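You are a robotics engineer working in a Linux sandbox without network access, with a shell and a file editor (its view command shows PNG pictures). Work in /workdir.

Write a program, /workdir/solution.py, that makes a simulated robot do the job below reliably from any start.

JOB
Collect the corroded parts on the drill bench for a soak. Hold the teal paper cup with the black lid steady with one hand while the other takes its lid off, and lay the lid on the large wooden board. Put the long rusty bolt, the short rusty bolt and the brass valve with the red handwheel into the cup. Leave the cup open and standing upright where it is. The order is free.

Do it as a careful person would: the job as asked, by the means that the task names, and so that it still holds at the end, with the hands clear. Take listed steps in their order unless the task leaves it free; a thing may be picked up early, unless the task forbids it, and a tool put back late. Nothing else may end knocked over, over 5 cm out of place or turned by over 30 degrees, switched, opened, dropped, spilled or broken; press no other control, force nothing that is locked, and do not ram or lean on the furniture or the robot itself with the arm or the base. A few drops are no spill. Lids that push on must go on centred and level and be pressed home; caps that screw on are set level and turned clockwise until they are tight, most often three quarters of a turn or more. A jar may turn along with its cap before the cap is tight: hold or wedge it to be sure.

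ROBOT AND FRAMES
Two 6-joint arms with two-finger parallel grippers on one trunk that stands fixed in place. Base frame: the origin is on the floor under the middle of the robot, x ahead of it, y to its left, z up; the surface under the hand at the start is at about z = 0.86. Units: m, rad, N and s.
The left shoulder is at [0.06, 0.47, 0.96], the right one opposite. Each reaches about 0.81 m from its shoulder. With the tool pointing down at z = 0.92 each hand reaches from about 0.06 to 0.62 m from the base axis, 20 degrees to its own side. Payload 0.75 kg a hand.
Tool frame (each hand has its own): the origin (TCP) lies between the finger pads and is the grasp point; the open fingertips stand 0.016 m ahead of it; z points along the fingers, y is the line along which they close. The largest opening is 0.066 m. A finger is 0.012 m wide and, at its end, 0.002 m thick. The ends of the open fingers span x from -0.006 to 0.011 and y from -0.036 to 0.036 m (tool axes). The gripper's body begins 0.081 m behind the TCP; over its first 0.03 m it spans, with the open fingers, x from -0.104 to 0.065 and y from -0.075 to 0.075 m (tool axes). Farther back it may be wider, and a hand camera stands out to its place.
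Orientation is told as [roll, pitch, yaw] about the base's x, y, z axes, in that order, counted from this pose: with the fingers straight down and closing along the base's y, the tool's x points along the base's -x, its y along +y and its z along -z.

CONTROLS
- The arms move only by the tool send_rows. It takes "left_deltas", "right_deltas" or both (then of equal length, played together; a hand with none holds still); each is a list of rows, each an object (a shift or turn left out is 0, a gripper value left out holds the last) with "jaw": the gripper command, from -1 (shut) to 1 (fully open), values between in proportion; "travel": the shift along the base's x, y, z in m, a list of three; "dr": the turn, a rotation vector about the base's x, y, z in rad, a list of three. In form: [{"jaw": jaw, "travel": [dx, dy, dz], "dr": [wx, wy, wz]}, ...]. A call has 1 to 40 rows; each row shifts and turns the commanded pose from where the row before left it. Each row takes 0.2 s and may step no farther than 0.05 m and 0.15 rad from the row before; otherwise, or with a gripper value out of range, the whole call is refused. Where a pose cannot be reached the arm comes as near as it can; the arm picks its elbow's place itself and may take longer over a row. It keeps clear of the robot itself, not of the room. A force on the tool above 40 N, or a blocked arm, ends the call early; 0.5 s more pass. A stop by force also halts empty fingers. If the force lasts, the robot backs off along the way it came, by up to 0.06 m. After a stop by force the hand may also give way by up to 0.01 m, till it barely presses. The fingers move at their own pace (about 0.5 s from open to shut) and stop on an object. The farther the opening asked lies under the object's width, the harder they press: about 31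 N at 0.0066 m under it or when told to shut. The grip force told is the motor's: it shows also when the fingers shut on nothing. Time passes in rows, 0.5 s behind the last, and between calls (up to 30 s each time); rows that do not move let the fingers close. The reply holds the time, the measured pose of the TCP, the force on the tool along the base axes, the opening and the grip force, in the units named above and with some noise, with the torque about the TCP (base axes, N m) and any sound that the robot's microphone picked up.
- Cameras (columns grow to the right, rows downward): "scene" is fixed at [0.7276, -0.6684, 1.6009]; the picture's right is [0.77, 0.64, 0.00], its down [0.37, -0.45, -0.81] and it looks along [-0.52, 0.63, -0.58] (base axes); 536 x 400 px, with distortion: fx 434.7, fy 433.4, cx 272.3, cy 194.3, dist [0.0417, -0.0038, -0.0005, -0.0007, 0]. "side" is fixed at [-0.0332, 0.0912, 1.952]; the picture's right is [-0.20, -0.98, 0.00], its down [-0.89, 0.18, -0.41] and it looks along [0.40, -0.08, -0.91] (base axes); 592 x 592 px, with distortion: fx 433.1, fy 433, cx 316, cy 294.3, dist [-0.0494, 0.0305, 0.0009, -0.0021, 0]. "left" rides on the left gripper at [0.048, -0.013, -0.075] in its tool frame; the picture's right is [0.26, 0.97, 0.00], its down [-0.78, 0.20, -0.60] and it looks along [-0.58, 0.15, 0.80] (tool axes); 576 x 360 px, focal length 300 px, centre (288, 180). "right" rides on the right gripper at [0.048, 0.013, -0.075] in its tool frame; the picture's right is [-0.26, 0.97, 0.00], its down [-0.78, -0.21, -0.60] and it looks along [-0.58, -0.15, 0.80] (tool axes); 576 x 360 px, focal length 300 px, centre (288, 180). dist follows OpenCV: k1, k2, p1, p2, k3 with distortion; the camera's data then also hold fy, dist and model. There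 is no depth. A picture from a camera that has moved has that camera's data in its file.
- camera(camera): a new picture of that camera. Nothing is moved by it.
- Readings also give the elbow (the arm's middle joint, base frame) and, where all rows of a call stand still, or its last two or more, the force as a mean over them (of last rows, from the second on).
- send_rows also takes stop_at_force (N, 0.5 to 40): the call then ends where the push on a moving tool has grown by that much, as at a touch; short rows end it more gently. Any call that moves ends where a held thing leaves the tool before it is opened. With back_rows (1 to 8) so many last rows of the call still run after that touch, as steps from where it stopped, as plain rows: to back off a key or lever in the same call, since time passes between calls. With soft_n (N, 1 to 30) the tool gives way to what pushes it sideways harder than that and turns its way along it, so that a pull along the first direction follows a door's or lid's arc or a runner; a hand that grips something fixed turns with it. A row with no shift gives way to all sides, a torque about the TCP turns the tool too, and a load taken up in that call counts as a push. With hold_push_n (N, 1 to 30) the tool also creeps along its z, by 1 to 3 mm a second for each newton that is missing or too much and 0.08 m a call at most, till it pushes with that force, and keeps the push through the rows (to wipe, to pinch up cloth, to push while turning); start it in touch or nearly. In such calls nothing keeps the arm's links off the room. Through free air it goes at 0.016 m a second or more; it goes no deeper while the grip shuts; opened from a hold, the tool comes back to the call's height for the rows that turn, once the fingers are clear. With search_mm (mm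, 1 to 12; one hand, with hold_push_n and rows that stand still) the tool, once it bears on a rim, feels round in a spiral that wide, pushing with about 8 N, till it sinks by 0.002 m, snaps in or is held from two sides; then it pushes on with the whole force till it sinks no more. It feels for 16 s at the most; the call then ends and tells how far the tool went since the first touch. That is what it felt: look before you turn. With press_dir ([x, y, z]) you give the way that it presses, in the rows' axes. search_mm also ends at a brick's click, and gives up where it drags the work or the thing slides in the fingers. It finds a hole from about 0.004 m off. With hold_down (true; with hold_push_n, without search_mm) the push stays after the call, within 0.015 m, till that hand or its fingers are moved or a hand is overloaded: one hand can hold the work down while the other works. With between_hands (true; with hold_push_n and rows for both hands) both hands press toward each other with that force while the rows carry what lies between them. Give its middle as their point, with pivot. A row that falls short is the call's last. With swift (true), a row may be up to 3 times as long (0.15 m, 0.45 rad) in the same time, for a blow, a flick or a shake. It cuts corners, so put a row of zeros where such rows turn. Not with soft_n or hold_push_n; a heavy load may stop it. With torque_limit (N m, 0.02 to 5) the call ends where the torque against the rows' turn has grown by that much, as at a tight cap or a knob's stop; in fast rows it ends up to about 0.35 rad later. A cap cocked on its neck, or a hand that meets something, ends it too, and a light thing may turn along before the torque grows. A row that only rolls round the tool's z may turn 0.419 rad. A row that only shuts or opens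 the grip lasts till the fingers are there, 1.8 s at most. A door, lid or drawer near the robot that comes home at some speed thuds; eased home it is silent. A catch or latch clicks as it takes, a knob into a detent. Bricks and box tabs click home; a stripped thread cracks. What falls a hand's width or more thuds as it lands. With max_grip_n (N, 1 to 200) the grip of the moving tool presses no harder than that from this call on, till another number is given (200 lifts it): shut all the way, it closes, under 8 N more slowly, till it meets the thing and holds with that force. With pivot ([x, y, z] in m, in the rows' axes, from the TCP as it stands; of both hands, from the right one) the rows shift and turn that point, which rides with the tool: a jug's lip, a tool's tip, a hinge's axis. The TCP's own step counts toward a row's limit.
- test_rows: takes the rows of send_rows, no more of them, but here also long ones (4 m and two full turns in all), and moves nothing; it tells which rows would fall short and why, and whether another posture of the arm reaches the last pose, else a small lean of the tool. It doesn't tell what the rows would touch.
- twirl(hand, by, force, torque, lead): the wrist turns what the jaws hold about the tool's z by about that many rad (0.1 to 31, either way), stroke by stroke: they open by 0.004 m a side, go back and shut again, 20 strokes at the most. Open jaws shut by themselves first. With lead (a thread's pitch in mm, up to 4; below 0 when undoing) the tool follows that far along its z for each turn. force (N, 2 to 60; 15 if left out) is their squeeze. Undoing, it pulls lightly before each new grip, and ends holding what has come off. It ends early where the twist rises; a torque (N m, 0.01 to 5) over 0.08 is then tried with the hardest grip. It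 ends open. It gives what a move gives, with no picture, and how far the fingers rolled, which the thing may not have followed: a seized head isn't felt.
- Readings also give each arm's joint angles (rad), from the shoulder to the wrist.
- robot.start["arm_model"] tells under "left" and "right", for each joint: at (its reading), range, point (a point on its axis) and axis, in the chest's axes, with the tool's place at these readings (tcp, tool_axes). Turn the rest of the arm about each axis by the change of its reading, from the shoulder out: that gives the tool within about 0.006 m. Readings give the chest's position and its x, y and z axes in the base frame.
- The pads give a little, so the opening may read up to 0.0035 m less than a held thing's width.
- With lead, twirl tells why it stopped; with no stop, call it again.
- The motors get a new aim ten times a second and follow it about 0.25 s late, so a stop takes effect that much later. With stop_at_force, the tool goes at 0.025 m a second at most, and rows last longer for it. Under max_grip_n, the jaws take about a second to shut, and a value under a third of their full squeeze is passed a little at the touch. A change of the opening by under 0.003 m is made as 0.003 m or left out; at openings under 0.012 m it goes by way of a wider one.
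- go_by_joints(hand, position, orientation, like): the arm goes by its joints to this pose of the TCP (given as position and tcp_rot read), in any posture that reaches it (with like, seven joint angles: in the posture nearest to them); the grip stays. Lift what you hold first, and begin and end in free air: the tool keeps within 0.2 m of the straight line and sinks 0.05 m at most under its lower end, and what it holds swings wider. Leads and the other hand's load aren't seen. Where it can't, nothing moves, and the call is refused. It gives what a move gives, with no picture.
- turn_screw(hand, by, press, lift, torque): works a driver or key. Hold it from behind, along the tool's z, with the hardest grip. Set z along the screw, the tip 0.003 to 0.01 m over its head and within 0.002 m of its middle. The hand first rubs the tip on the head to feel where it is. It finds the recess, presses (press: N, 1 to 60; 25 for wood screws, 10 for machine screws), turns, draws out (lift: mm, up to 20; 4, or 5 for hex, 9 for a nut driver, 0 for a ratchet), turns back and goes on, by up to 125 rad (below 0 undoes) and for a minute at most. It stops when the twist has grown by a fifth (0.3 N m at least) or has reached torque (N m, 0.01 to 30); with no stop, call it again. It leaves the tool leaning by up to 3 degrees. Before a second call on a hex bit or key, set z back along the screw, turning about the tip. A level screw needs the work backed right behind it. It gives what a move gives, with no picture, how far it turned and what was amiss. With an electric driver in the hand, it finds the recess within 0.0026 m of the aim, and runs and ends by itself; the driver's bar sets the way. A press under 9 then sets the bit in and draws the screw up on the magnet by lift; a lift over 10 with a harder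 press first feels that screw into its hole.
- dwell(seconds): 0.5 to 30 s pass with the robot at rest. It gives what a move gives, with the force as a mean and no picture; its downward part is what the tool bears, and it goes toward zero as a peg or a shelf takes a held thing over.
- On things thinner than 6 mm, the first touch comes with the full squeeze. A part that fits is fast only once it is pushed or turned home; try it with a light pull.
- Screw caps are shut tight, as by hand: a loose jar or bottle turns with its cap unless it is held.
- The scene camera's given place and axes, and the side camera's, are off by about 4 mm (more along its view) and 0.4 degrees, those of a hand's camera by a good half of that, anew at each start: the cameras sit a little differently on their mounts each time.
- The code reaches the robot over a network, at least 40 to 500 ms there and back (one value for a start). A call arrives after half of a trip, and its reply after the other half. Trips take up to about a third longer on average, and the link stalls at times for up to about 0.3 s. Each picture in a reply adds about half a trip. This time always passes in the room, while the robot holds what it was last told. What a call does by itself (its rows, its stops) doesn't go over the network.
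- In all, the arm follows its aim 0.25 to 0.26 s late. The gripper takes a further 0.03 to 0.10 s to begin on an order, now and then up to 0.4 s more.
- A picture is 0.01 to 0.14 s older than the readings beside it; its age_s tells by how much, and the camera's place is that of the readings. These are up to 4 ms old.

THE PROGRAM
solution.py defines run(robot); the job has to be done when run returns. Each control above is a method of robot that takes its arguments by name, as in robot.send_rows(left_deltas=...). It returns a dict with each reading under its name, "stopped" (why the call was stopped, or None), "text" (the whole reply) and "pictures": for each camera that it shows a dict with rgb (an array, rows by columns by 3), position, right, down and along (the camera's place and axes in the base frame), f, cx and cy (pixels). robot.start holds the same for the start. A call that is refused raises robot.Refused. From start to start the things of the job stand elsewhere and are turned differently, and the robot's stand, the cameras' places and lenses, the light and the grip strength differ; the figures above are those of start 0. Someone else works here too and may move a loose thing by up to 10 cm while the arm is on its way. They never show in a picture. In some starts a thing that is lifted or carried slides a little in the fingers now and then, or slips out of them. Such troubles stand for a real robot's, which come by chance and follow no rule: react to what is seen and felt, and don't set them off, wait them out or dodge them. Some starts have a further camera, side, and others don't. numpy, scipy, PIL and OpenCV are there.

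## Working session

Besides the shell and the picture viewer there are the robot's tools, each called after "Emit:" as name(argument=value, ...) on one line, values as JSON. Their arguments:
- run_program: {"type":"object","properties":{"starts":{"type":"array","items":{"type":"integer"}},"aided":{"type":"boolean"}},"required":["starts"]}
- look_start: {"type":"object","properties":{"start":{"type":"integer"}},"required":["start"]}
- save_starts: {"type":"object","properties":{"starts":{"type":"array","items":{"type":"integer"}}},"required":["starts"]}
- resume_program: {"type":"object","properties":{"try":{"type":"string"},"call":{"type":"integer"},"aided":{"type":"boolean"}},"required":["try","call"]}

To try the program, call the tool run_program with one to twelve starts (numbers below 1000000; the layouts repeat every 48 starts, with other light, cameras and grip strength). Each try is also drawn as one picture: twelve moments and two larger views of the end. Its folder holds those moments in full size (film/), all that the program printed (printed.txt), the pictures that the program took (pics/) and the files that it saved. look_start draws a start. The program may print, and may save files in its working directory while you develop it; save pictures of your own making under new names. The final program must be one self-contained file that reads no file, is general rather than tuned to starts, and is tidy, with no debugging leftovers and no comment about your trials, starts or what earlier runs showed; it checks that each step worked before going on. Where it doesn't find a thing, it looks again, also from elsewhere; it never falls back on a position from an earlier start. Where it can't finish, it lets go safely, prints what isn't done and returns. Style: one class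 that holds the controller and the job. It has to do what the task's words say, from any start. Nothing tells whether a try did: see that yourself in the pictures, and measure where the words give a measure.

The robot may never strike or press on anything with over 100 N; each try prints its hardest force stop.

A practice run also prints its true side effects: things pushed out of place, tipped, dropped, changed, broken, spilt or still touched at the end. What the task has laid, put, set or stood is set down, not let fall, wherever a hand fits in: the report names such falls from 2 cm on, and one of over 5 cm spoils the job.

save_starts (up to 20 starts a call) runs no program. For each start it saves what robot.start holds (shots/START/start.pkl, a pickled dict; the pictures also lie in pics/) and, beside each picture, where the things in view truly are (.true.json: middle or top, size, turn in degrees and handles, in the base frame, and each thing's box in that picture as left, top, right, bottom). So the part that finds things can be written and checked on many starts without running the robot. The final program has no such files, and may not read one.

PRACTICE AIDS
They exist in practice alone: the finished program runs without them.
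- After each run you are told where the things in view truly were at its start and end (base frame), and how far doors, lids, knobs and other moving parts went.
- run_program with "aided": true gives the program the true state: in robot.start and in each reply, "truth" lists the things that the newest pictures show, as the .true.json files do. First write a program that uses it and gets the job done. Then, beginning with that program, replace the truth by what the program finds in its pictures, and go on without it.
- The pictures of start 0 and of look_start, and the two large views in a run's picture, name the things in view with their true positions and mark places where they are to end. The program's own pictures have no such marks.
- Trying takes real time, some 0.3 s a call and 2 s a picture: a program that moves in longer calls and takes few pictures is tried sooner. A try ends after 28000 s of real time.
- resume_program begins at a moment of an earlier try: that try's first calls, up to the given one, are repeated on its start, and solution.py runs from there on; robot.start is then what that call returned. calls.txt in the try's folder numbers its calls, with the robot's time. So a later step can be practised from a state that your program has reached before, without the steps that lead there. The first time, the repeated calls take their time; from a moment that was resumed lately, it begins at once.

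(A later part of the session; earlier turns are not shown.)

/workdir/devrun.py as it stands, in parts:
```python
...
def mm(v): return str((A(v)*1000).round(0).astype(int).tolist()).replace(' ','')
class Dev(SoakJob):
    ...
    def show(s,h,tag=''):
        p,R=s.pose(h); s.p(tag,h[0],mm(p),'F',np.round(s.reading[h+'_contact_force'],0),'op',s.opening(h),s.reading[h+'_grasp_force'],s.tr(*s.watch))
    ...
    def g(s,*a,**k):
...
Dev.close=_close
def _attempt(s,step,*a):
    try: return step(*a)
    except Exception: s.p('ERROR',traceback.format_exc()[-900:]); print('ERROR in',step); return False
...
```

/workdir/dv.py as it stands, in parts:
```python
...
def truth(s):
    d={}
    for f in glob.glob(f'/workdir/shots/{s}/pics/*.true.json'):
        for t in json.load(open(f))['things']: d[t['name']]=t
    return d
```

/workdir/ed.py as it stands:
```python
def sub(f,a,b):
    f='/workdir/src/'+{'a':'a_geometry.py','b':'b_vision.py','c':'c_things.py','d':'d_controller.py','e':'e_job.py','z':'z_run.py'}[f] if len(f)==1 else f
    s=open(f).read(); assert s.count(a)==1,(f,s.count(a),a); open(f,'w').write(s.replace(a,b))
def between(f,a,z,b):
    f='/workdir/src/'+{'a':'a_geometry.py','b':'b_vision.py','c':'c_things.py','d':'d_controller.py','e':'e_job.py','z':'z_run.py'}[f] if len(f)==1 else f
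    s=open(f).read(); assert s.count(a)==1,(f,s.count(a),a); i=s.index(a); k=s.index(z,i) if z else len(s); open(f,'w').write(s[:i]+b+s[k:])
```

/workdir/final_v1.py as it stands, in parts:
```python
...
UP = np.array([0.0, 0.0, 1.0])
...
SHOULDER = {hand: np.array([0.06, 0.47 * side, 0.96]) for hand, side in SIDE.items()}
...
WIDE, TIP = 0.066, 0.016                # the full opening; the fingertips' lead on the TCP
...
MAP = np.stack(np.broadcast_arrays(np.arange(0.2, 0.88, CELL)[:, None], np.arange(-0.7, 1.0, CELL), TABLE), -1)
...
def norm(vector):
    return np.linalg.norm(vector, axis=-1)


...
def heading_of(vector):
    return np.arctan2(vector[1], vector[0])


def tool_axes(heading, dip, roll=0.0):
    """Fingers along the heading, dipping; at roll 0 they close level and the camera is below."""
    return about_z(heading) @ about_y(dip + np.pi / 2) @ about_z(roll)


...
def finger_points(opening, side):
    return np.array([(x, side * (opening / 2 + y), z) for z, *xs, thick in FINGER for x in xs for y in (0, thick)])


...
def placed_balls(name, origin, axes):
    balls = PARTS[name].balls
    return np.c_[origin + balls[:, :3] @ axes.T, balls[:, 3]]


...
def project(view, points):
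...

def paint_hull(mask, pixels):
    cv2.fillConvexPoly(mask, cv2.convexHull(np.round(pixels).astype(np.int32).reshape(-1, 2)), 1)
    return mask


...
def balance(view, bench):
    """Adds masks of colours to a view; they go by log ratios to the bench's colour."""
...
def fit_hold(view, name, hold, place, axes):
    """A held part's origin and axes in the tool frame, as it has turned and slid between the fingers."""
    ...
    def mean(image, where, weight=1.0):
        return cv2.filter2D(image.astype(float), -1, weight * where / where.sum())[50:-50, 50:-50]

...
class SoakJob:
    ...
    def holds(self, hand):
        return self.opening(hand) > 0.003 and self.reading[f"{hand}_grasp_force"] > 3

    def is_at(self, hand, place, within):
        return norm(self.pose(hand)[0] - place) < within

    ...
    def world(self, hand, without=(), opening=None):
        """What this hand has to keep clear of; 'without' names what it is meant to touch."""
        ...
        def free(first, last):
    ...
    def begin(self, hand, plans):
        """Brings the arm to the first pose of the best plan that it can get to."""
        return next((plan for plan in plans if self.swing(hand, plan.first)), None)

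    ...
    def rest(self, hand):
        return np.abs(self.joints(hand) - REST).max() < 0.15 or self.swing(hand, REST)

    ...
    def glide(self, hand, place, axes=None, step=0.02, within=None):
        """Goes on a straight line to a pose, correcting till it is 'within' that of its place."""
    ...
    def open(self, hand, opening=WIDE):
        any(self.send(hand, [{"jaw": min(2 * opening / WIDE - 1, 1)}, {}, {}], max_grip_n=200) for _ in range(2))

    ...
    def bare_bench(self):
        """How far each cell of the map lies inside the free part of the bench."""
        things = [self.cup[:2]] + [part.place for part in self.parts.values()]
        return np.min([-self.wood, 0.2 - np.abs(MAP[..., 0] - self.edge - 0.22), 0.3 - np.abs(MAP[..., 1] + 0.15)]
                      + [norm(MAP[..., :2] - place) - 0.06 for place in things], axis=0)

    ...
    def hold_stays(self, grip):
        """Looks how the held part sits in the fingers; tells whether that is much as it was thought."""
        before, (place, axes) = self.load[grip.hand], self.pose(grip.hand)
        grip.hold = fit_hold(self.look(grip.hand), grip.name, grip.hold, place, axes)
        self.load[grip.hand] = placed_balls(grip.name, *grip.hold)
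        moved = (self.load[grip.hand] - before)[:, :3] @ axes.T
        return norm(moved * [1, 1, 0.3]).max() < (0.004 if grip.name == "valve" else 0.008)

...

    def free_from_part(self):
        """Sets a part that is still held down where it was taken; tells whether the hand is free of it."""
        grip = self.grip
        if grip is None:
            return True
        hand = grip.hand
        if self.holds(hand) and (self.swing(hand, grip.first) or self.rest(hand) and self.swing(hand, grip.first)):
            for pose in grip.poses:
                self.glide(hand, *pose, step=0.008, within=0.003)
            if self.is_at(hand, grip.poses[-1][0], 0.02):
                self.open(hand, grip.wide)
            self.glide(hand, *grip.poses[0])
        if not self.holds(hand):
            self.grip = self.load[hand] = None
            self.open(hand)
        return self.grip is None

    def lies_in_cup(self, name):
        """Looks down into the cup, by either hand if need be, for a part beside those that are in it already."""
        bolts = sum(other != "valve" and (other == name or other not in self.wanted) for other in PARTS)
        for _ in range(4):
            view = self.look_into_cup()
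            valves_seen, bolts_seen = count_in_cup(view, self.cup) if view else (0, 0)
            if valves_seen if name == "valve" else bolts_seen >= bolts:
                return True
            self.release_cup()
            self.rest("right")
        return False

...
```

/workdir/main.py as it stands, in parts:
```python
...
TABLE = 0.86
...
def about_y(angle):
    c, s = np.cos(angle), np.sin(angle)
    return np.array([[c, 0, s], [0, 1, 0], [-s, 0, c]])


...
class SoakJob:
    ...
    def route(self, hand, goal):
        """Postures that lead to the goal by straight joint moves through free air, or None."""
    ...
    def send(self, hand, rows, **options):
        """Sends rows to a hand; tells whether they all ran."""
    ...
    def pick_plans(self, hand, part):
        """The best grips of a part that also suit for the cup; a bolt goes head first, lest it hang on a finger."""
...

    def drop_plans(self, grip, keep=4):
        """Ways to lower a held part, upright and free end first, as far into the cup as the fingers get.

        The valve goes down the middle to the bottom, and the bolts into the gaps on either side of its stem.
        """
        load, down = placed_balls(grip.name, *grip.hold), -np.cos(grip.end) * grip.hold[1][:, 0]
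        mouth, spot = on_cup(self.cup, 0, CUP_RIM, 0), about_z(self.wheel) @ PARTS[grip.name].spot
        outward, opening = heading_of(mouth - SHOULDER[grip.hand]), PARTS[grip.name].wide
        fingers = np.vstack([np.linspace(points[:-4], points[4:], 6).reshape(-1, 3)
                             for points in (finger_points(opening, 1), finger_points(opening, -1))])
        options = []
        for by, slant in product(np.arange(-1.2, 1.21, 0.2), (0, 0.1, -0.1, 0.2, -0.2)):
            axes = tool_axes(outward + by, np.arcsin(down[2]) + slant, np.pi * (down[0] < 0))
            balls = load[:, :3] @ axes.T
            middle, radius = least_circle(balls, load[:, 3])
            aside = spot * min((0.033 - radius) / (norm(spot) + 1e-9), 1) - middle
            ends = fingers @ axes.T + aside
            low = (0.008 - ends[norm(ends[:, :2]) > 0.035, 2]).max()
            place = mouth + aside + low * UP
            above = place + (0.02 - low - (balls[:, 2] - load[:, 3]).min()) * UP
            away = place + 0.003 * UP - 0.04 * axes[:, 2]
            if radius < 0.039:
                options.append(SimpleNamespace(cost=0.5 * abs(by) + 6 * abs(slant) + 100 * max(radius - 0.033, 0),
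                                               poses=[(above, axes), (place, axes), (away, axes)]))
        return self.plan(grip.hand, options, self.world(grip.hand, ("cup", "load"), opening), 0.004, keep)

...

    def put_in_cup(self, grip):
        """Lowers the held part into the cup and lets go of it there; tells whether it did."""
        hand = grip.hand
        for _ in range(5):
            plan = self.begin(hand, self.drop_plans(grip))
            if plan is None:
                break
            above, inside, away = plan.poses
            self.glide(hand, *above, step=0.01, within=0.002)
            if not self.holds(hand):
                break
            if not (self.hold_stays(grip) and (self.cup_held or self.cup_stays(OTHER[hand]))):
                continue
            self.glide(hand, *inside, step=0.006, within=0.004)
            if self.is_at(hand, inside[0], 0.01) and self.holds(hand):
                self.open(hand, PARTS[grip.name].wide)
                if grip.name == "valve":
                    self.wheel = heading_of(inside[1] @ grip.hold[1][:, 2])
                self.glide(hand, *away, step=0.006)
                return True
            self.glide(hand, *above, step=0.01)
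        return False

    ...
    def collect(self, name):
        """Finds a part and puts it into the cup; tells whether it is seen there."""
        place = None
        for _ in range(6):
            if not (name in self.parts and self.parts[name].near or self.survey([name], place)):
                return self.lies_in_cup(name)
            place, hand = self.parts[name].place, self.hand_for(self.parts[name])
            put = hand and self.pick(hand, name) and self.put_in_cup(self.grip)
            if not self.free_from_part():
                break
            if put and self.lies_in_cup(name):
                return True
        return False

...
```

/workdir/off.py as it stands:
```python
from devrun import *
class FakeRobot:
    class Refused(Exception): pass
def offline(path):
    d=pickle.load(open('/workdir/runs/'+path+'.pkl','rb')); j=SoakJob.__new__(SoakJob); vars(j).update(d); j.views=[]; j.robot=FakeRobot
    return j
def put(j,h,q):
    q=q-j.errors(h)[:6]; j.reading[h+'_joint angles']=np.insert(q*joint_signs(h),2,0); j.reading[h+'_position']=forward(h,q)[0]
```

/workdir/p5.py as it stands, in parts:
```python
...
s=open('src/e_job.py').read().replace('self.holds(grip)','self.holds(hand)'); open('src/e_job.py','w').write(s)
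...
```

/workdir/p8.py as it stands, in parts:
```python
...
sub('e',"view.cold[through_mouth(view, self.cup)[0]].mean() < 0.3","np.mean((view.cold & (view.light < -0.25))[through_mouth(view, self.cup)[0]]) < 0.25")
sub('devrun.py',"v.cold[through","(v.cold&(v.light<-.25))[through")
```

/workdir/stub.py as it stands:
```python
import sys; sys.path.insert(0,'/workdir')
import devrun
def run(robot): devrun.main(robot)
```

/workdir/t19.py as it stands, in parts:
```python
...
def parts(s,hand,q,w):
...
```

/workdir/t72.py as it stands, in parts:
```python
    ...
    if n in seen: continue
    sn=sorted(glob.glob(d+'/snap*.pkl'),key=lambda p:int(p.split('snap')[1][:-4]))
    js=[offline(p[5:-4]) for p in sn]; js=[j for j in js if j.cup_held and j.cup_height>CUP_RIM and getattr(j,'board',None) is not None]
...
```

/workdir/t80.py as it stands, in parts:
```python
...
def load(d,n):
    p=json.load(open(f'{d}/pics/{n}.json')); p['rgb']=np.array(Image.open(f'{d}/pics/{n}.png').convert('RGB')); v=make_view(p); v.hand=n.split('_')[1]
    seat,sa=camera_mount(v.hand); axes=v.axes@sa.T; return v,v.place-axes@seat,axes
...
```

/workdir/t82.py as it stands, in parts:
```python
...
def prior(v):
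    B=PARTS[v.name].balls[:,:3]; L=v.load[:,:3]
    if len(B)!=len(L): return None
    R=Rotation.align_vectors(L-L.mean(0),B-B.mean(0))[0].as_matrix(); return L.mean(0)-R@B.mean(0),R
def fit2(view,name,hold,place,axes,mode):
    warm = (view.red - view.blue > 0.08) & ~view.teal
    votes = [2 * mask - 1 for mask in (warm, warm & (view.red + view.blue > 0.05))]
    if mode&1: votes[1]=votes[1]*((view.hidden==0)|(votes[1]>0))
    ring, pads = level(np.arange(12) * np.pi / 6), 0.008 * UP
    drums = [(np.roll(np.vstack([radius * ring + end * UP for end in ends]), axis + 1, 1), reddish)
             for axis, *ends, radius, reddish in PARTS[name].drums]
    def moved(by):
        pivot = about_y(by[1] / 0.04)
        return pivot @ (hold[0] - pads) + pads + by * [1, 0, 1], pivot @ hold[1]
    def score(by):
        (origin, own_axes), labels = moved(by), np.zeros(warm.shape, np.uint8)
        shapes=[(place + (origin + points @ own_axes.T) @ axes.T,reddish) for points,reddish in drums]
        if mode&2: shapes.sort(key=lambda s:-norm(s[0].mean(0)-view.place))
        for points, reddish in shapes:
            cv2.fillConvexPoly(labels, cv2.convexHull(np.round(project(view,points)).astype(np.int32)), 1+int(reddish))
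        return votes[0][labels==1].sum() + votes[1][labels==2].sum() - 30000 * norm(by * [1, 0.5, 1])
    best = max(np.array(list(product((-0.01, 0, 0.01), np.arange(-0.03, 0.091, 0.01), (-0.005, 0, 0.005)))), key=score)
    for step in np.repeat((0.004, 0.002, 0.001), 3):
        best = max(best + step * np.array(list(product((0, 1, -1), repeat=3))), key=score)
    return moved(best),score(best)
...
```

```bash
cd /workdir && grep -hoE "<pick\([a-z]+,[a-z ]+\) \{end=[0-9.]+ roll=[0-9.]+" runs/0[5-7]*/log.txt | sed -E 's/end=[0-9.]+//' | sort | uniq -c; python - <<'E'
from ed import *
between('c','    def score(by):\n        (origin, own_axes), masks','    for step in np.repeat((0.004, 0.002, 0.001), 3):','''    def score(by):
        (origin, own_axes), shown = moved(by), np.full(warm.shape, -1, np.int8)
        shapes = [(place + (origin + points @ own_axes.T) @ axes.T, reddish) for points, reddish in drums]
        for points, reddish in sorted(shapes, key=lambda shape: -norm(shape[0].mean(0) - view.place)):
            paint_hull(shown, project(view, points), int(reddish))
        return votes[0][shown == 0].sum() + votes[1][shown == 1].sum() - 30000 * norm(by * [1, 0.5, 1])

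    best = max(np.array(list(product((-0.01, 0, 0.01), np.arange(-0.03, 0.091, 0.01), (-0.005, 0, 0.005)))), key=score)
''')
sub('b','''def paint_hull(mask, pixels):
    cv2.fillConvexPoly(mask, cv2.convexHull(np.round(pixels).astype(np.int32).reshape(-1, 2)), 1)''','''def paint_hull(mask, pixels, value=1):
    cv2.fillConvexPoly(mask, cv2.convexHull(np.round(pixels).astype(np.int32).reshape(-1, 2)), value)''')
between('e','    def free_from_part(self):','    def lies_in_cup(','''    def set_down_plans(self, grip):
        """Ways to set a held part down on the bare bench, near where it was taken and as flat as it gets."""
        fingers = np.vstack([finger_points(WIDE, side) for side in (1, -1)])
        balls = np.vstack([placed_balls(grip.name, *grip.hold), np.c_[fingers, np.full(len(fingers), 0.002)]])
        spots, options = MAP[::8, ::8][self.bare_bench()[::8, ::8] > 0.04], []
        ways = norm(spots - grip.poses[-1][0])
        for i, by, dip, roll in product(np.argsort(ways)[:36:4], (0, 0.5, -0.5), (0.6, 0.8, 1.05, 1.3), (0, np.pi)):
            axes = tool_axes(heading_of(spots[i] - SHOULDER[grip.hand]) + by, dip, roll)
            middle, lowest = axes @ grip.hold[0], (balls[:, :3] @ axes[2] - balls[:, 3]).min()
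            place = spots[i] - np.r_[middle[:2], lowest]
            options.append(SimpleNamespace(cost=100 * (middle[2] - lowest) + 3 * ways[i] + 0.3 * abs(by), poses=[
                (place + 0.07 * UP, axes), (place, axes), (place + 0.03 * UP - 0.05 * axes[:, 2], axes)]))
        return self.plan(grip.hand, options, self.world(grip.hand, ("bench",), WIDE), 0.004)

    def free_from_part(self):
        """Sets a part down that is still held, as one that has swung too far; tells whether the hand is free."""
        grip = self.grip
        if grip is None:
            return True
        hand = grip.hand
        for _ in range(6):
            if not self.holds(hand):
                self.grip = self.load[hand] = None
                self.open(hand)
                break
            plan = self.begin(hand, self.set_down_plans(grip))
            if plan is None:
                self.rest(hand)
            elif self.hold_stays(grip):
                _, down, away = plan.poses
                self.glide(hand, *down, step=0.006, within=0.003)
                if self.is_at(hand, down[0], 0.02):
                    self.open(hand)
                self.glide(hand, *away, step=0.01)
        return self.grip is None

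''')
E
cat > t84.py <<'E'
from t82 import *
import importlib.util
sp=importlib.util.spec_from_file_location('v1','final_v1.py'); v1=importlib.util.module_from_spec(sp); sp.loader.exec_module(v1)
H=pickle.load(open('hovers.pkl','rb')); n=0
for v in H:
    h=prior(v)
    if h is None: continue
    v.rgb=v.rgb.astype(np.float32); balance(v,v.ref); p,R=v.tool
    a=v1.fit_hold(v,v.name,h,p,R); b=fit_hold(v,v.name,h,p,R); n+=1
    d=norm(placed_balls(v.name,*a)-placed_balls(v.name,*b)).max()
    if d>.004:
        t=v.truth.get(v.name); print(v.run,v.n,v.name,mm(d),t and [mm(norm(p+R@(f[0]+.0125*f[1][:,2]*(v.name=='valve'))-t['centre'])) for f in (a,b)])
    for k in ('rgb','light','red','blue'): setattr(v,k,None)
print(n)
E
time python t84.py
```

```text
      2 <pick(left,long bolt) { roll=0.00
      2 <pick(left,short bolt) { roll=3.14
     63 <pick(right,long bolt) { roll=0.00
      5 <pick(right,long bolt) { roll=3.14
     63 <pick(right,short bolt) { roll=0.00
      4 <pick(right,short bolt) { roll=3.14
     81 <pick(right,valve) { roll=0.00
066_start150 174 valve 53 ['22', '3']
066_start150 181 valve 48 ['21', '5']
249
real	1m55.052s
user	1m53.870s
sys	0m1.132s
```

```bash
cd /workdir && cat > t85.py <<'E'
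from off import *
import os,re
for run in sorted(glob.glob('runs/07[12]*')):
    snaps=sorted(glob.glob(run+'/snap*.pkl'),key=lambda f:int(re.findall(r'snap(\d+)',f)[0]))
    for f in snaps:
        j=offline(f[5:-4])
        if j.lid is not None and 'valve' in j.parts: break
    else: print(run,'no snap'); continue
    part=j.parts['valve']; g=j.pick_plans('right',part)[0]; del j.parts['valve']; h0=g.hold
    d=j.drop_plans(g)[0]; put(j,'right',d.first); j.reading['right_opening']=.031; out=[]
    for piv in (0,35,50,70,92):
        P=about_y(np.radians(piv)); g.hold=(P@(h0[0]-.008*UP)+.008*UP,P@h0[1]); j.load['right']=placed_balls('valve',*g.hold)
        dp=j.drop_plans(g); t=time.time(); sp=j.set_down_plans(g); t=time.time()-t
        if not sp: out.append(f'{piv}:NONE'); continue
        p,R=sp[0].poses[1]; own=R@g.hold[1]; way=[j.route('right',s.first) is not None for s in sp[:1]]
        out.append(f"{piv}:{'D' if dp else '-'} dip{np.degrees(np.arcsin(-R[2,2])):.0f}{'^' if R[2,0]>0 else 'v'} sl{np.degrees(np.arcsin(own[2,0])):.0f} up{own[2,2]:.1f} h{1000*((p+R@g.hold[0])[2]-TABLE):.0f} w{1000*norm((p-g.poses[-1][0])[:2]):.0f} {t:.1f}s{'' if way[0] else ' NOROUTE'}")
    print(run[-3:],' | '.join(out))
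E
time python t85.py
```

```text
145 0:D dip74v sl-1 up1.0 h16 w14 0.1s | 35:- dip46v sl5 up1.0 h17 w4 0.1s | 50:- dip34v sl9 up1.0 h19 w4 0.2s | 70:- dip34v sl29 up0.9 h26 w3 0.1s | 92:- dip34v sl51 up0.6 h33 w5 0.1s
148 0:D dip74v sl-1 up1.0 h16 w13 0.1s | 35:- dip46v sl5 up1.0 h17 w4 0.1s | 50:- dip34v sl9 up1.0 h19 w4 0.2s | 70:- dip34v sl29 up0.9 h26 w5 0.1s | 92:- dip34v sl51 up0.6 h33 w10 0.1s
150 0:D dip60v sl-1 up1.0 h16 w39 0.1s | 35:- dip34v sl8 up1.0 h19 w38 0.3s | 50:- dip34v sl23 up0.9 h24 w37 0.2s | 70:- dip34v sl43 up0.7 h31 w34 0.2s | 92:- dip74v sl75 up-0.3 h37 w14 0.1s
152 0:D dip74v sl-1 up1.0 h16 w10 0.1s | 35:D dip46v sl5 up1.0 h17 w22 0.1s | 50:- dip34v sl9 up1.0 h19 w42 0.2s | 70:- dip34v sl29 up0.9 h26 w43 0.1s | 92:- dip34v sl51 up0.6 h33 w19 0.1s
155 0:D dip74v sl1 up1.0 h16 w10 0.1s | 35:- dip46v sl-5 up1.0 h17 w23 0.2s | 50:- dip34v sl-9 up1.0 h19 w23 0.3s | 70:- dip34v sl-29 up0.9 h26 w22 0.1s | 92:- dip34v sl-51 up0.6 h33 w3 0.1s
156 0:D dip74v sl-1 up1.0 h16 w20 0.1s | 35:- dip46v sl5 up1.0 h17 w19 0.2s | 50:- dip34v sl9 up1.0 h19 w19 0.3s | 70:- dip34v sl29 up0.9 h26 w25 0.2s | 92:- dip34v sl51 up0.6 h33 w13 0.1s
157 0:D dip74v sl-1 up1.0 h16 w25 0.1s | 35:- dip46v sl5 up1.0 h17 w21 0.1s | 50:- dip34v sl9 up1.0 h19 w21 0.1s | 70:- dip34v sl29 up0.9 h26 w20 0.1s | 92:- dip34v sl51 up0.6 h33 w16 0.1s
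158 0:D dip74v sl1 up1.0 h16 w24 0.1s | 35:- dip46v sl-5 up1.0 h17 w25 0.1s | 50:- dip34v sl-9 up1.0 h19 w26 0.2s | 70:- dip34v sl-29 up0.9 h26 w24 0.1s | 92:- dip34v sl-51 up0.6 h33 w20 0.1s
159 0:D dip74v sl1 up1.0 h16 w20 0.1s | 35:- dip46v sl-5 up1.0 h17 w7 0.2s | 50:- dip34v sl-9 up1.0 h19 w7 0.3s | 70:- dip34v sl-29 up0.9 h26 w8 0.1s | 92:- dip34v sl-51 up0.6 h33 w12 0.1s
160 0:D dip74v sl1 up1.0 h16 w32 0.1s | 35:D dip46v sl-5 up1.0 h17 w40 0.1s | 50:D dip34v sl-9 up1.0 h19 w41 0.2s | 70:- dip34v sl-29 up0.9 h26 w39 0.1s | 92:D dip34v sl-51 up0.6 h33 w34 0.1s
161 0:D dip74v sl1 up1.0 h16 w24 0.1s | 35:- dip46v sl-5 up1.0 h17 w34 0.1s | 50:- dip34v sl-9 up1.0 h19 w34 0.2s | 70:- dip34v sl-29 up0.9 h26 w33 0.1s | 92:- dip34v sl-51 up0.6 h33 w28 0.1s
162 0:D dip74v sl1 up1.0 h16 w128 0.1s | 35:D dip46v sl-5 up1.0 h17 w137 0.2s | 50:D dip34v sl-9 up1.0 h19 w118 0.3s | 70:- dip34v sl-29 up0.9 h26 w120 0.1s | 92:D dip34v sl-51 up0.6 h33 w138 0.1s
163 0:D dip74v sl-1 up1.0 h16 w24 0.1s | 35:D dip46v sl5 up1.0 h17 w34 0.1s | 50:D dip34v sl9 up1.0 h19 w35 0.1s | 70:- dip34v sl29 up0.9 h26 w33 0.1s | 92:D dip34v sl51 up0.6 h33 w29 0.1s
164 0:D dip74v sl-1 up1.0 h16 w32 0.1s | 35:- dip46v sl5 up1.0 h17 w36 0.1s | 50:- dip34v sl9 up1.0 h19 w35 0.1s | 70:- dip34v sl29 up0.9 h26 w32 0.1s | 92:- dip34v sl51 up0.6 h33 w28 0.1s
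165 0:D dip74v sl1 up1.0 h16 w38 0.1s | 35:- dip46v sl-5 up1.0 h17 w41 0.1s | 50:- dip34v sl-9 up1.0 h19 w42 0.2s | 70:- dip34v sl-29 up0.9 h26 w40 0.1s | 92:- dip34v sl-51 up0.6 h33 w35 0.1s
166 0:D dip74v sl1 up1.0 h16 w6 0.1s | 35:- dip46v sl-5 up1.0 h17 w13 0.1s | 50:- dip34v sl-9 up1.0 h19 w14 0.3s | 70:- dip34v sl-29 up0.9 h26 w12 0.1s | 92:- dip34v sl-51 up0.6 h33 w9 0.1s
167 0:D dip74v sl-1 up1.0 h16 w38 0.1s | 35:D dip46v sl5 up1.0 h17 w41 0.1s | 50:- dip34v sl9 up1.0 h19 w41 0.3s | 70:- dip34v sl29 up0.9 h26 w39 0.1s | 92:- dip34v sl51 up0.6 h33 w34 0.1s
real	0m43.737s
user	0m43.254s
sys	0m0.384s
```

```bash
cd /workdir && python - <<'E'
from ed import *
sub('e','''    def drop_plans(self, grip, keep=4):
        """Ways to lower a held part, upright and free end first, as far into the cup as the fingers get.
''','''    def drop_plans(self, grip, keep=4, leeway=0.2):
        """Ways to lower a held part, free end first and upright within the leeway, as far as the fingers get.
''')
sub('e','product(np.arange(-1.2, 1.21, 0.2), (0, 0.1, -0.1, 0.2, -0.2)):','product(np.arange(-1.2, 1.21, 0.2), np.arange(-leeway, leeway + 0.01, 0.1)):')
sub('e','def put_in_cup(self, grip):','def put_in_cup(self, grip, leeway):')
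sub('e','plan = self.begin(hand, self.drop_plans(grip))','plan = self.begin(hand, self.drop_plans(grip, leeway=leeway))')
sub('e','''        for _ in range(6):
            if not (name in self.parts and''','''        for leeway in (0.2, 0.2, 0.4, 0.6, 0.8, 1.0):
            if not (name in self.parts and''')
sub('e','self.put_in_cup(self.grip)','self.put_in_cup(self.grip, leeway)')
sub('devrun.py','def _attempt(','''import os
START=int((re.findall(r'start(\\d+)',os.getcwd()) or [0])[0])
SWING=range(226,237)
_pick=Dev.pick
def _swing(s,h,name):
    g=_pick(s,h,name)
    if g and name=='valve' and START in SWING and not getattr(s,'swung',0):
        s.swung=1
        for f in (16,13,11,9,7,5,4,3):
            s.send(h,[{'jaw':-1}]+3*[{}],max_grip_n=f); s.show(h,f'EASE{f}')
            if s.truth['valve']['tilt']>(35,70)[START%2] or not s.holds(h): break
        s.send(h,[{'jaw':-1}]+3*[{}],max_grip_n=200); s.show(h,'EASED')
    return g
Dev.pick=_swing
_open=Dev.open
def _op(s,h,*a):
    held=s.grip is not None and s.grip.hand==h and s.holds(h)
    if held: s.show(h,'letgo')
    _open(s,h,*a)
    if held: s.show(h,'opened')
Dev.open=_op
def _attempt(''')
E
python -c "import devrun" && awk 'length>120' main.py; cp stub.py solution.py; python - <<'E'
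import sys; sys.path.insert(0,'/workdir')
import devrun; print(devrun.START)
E
```

```text
0
```

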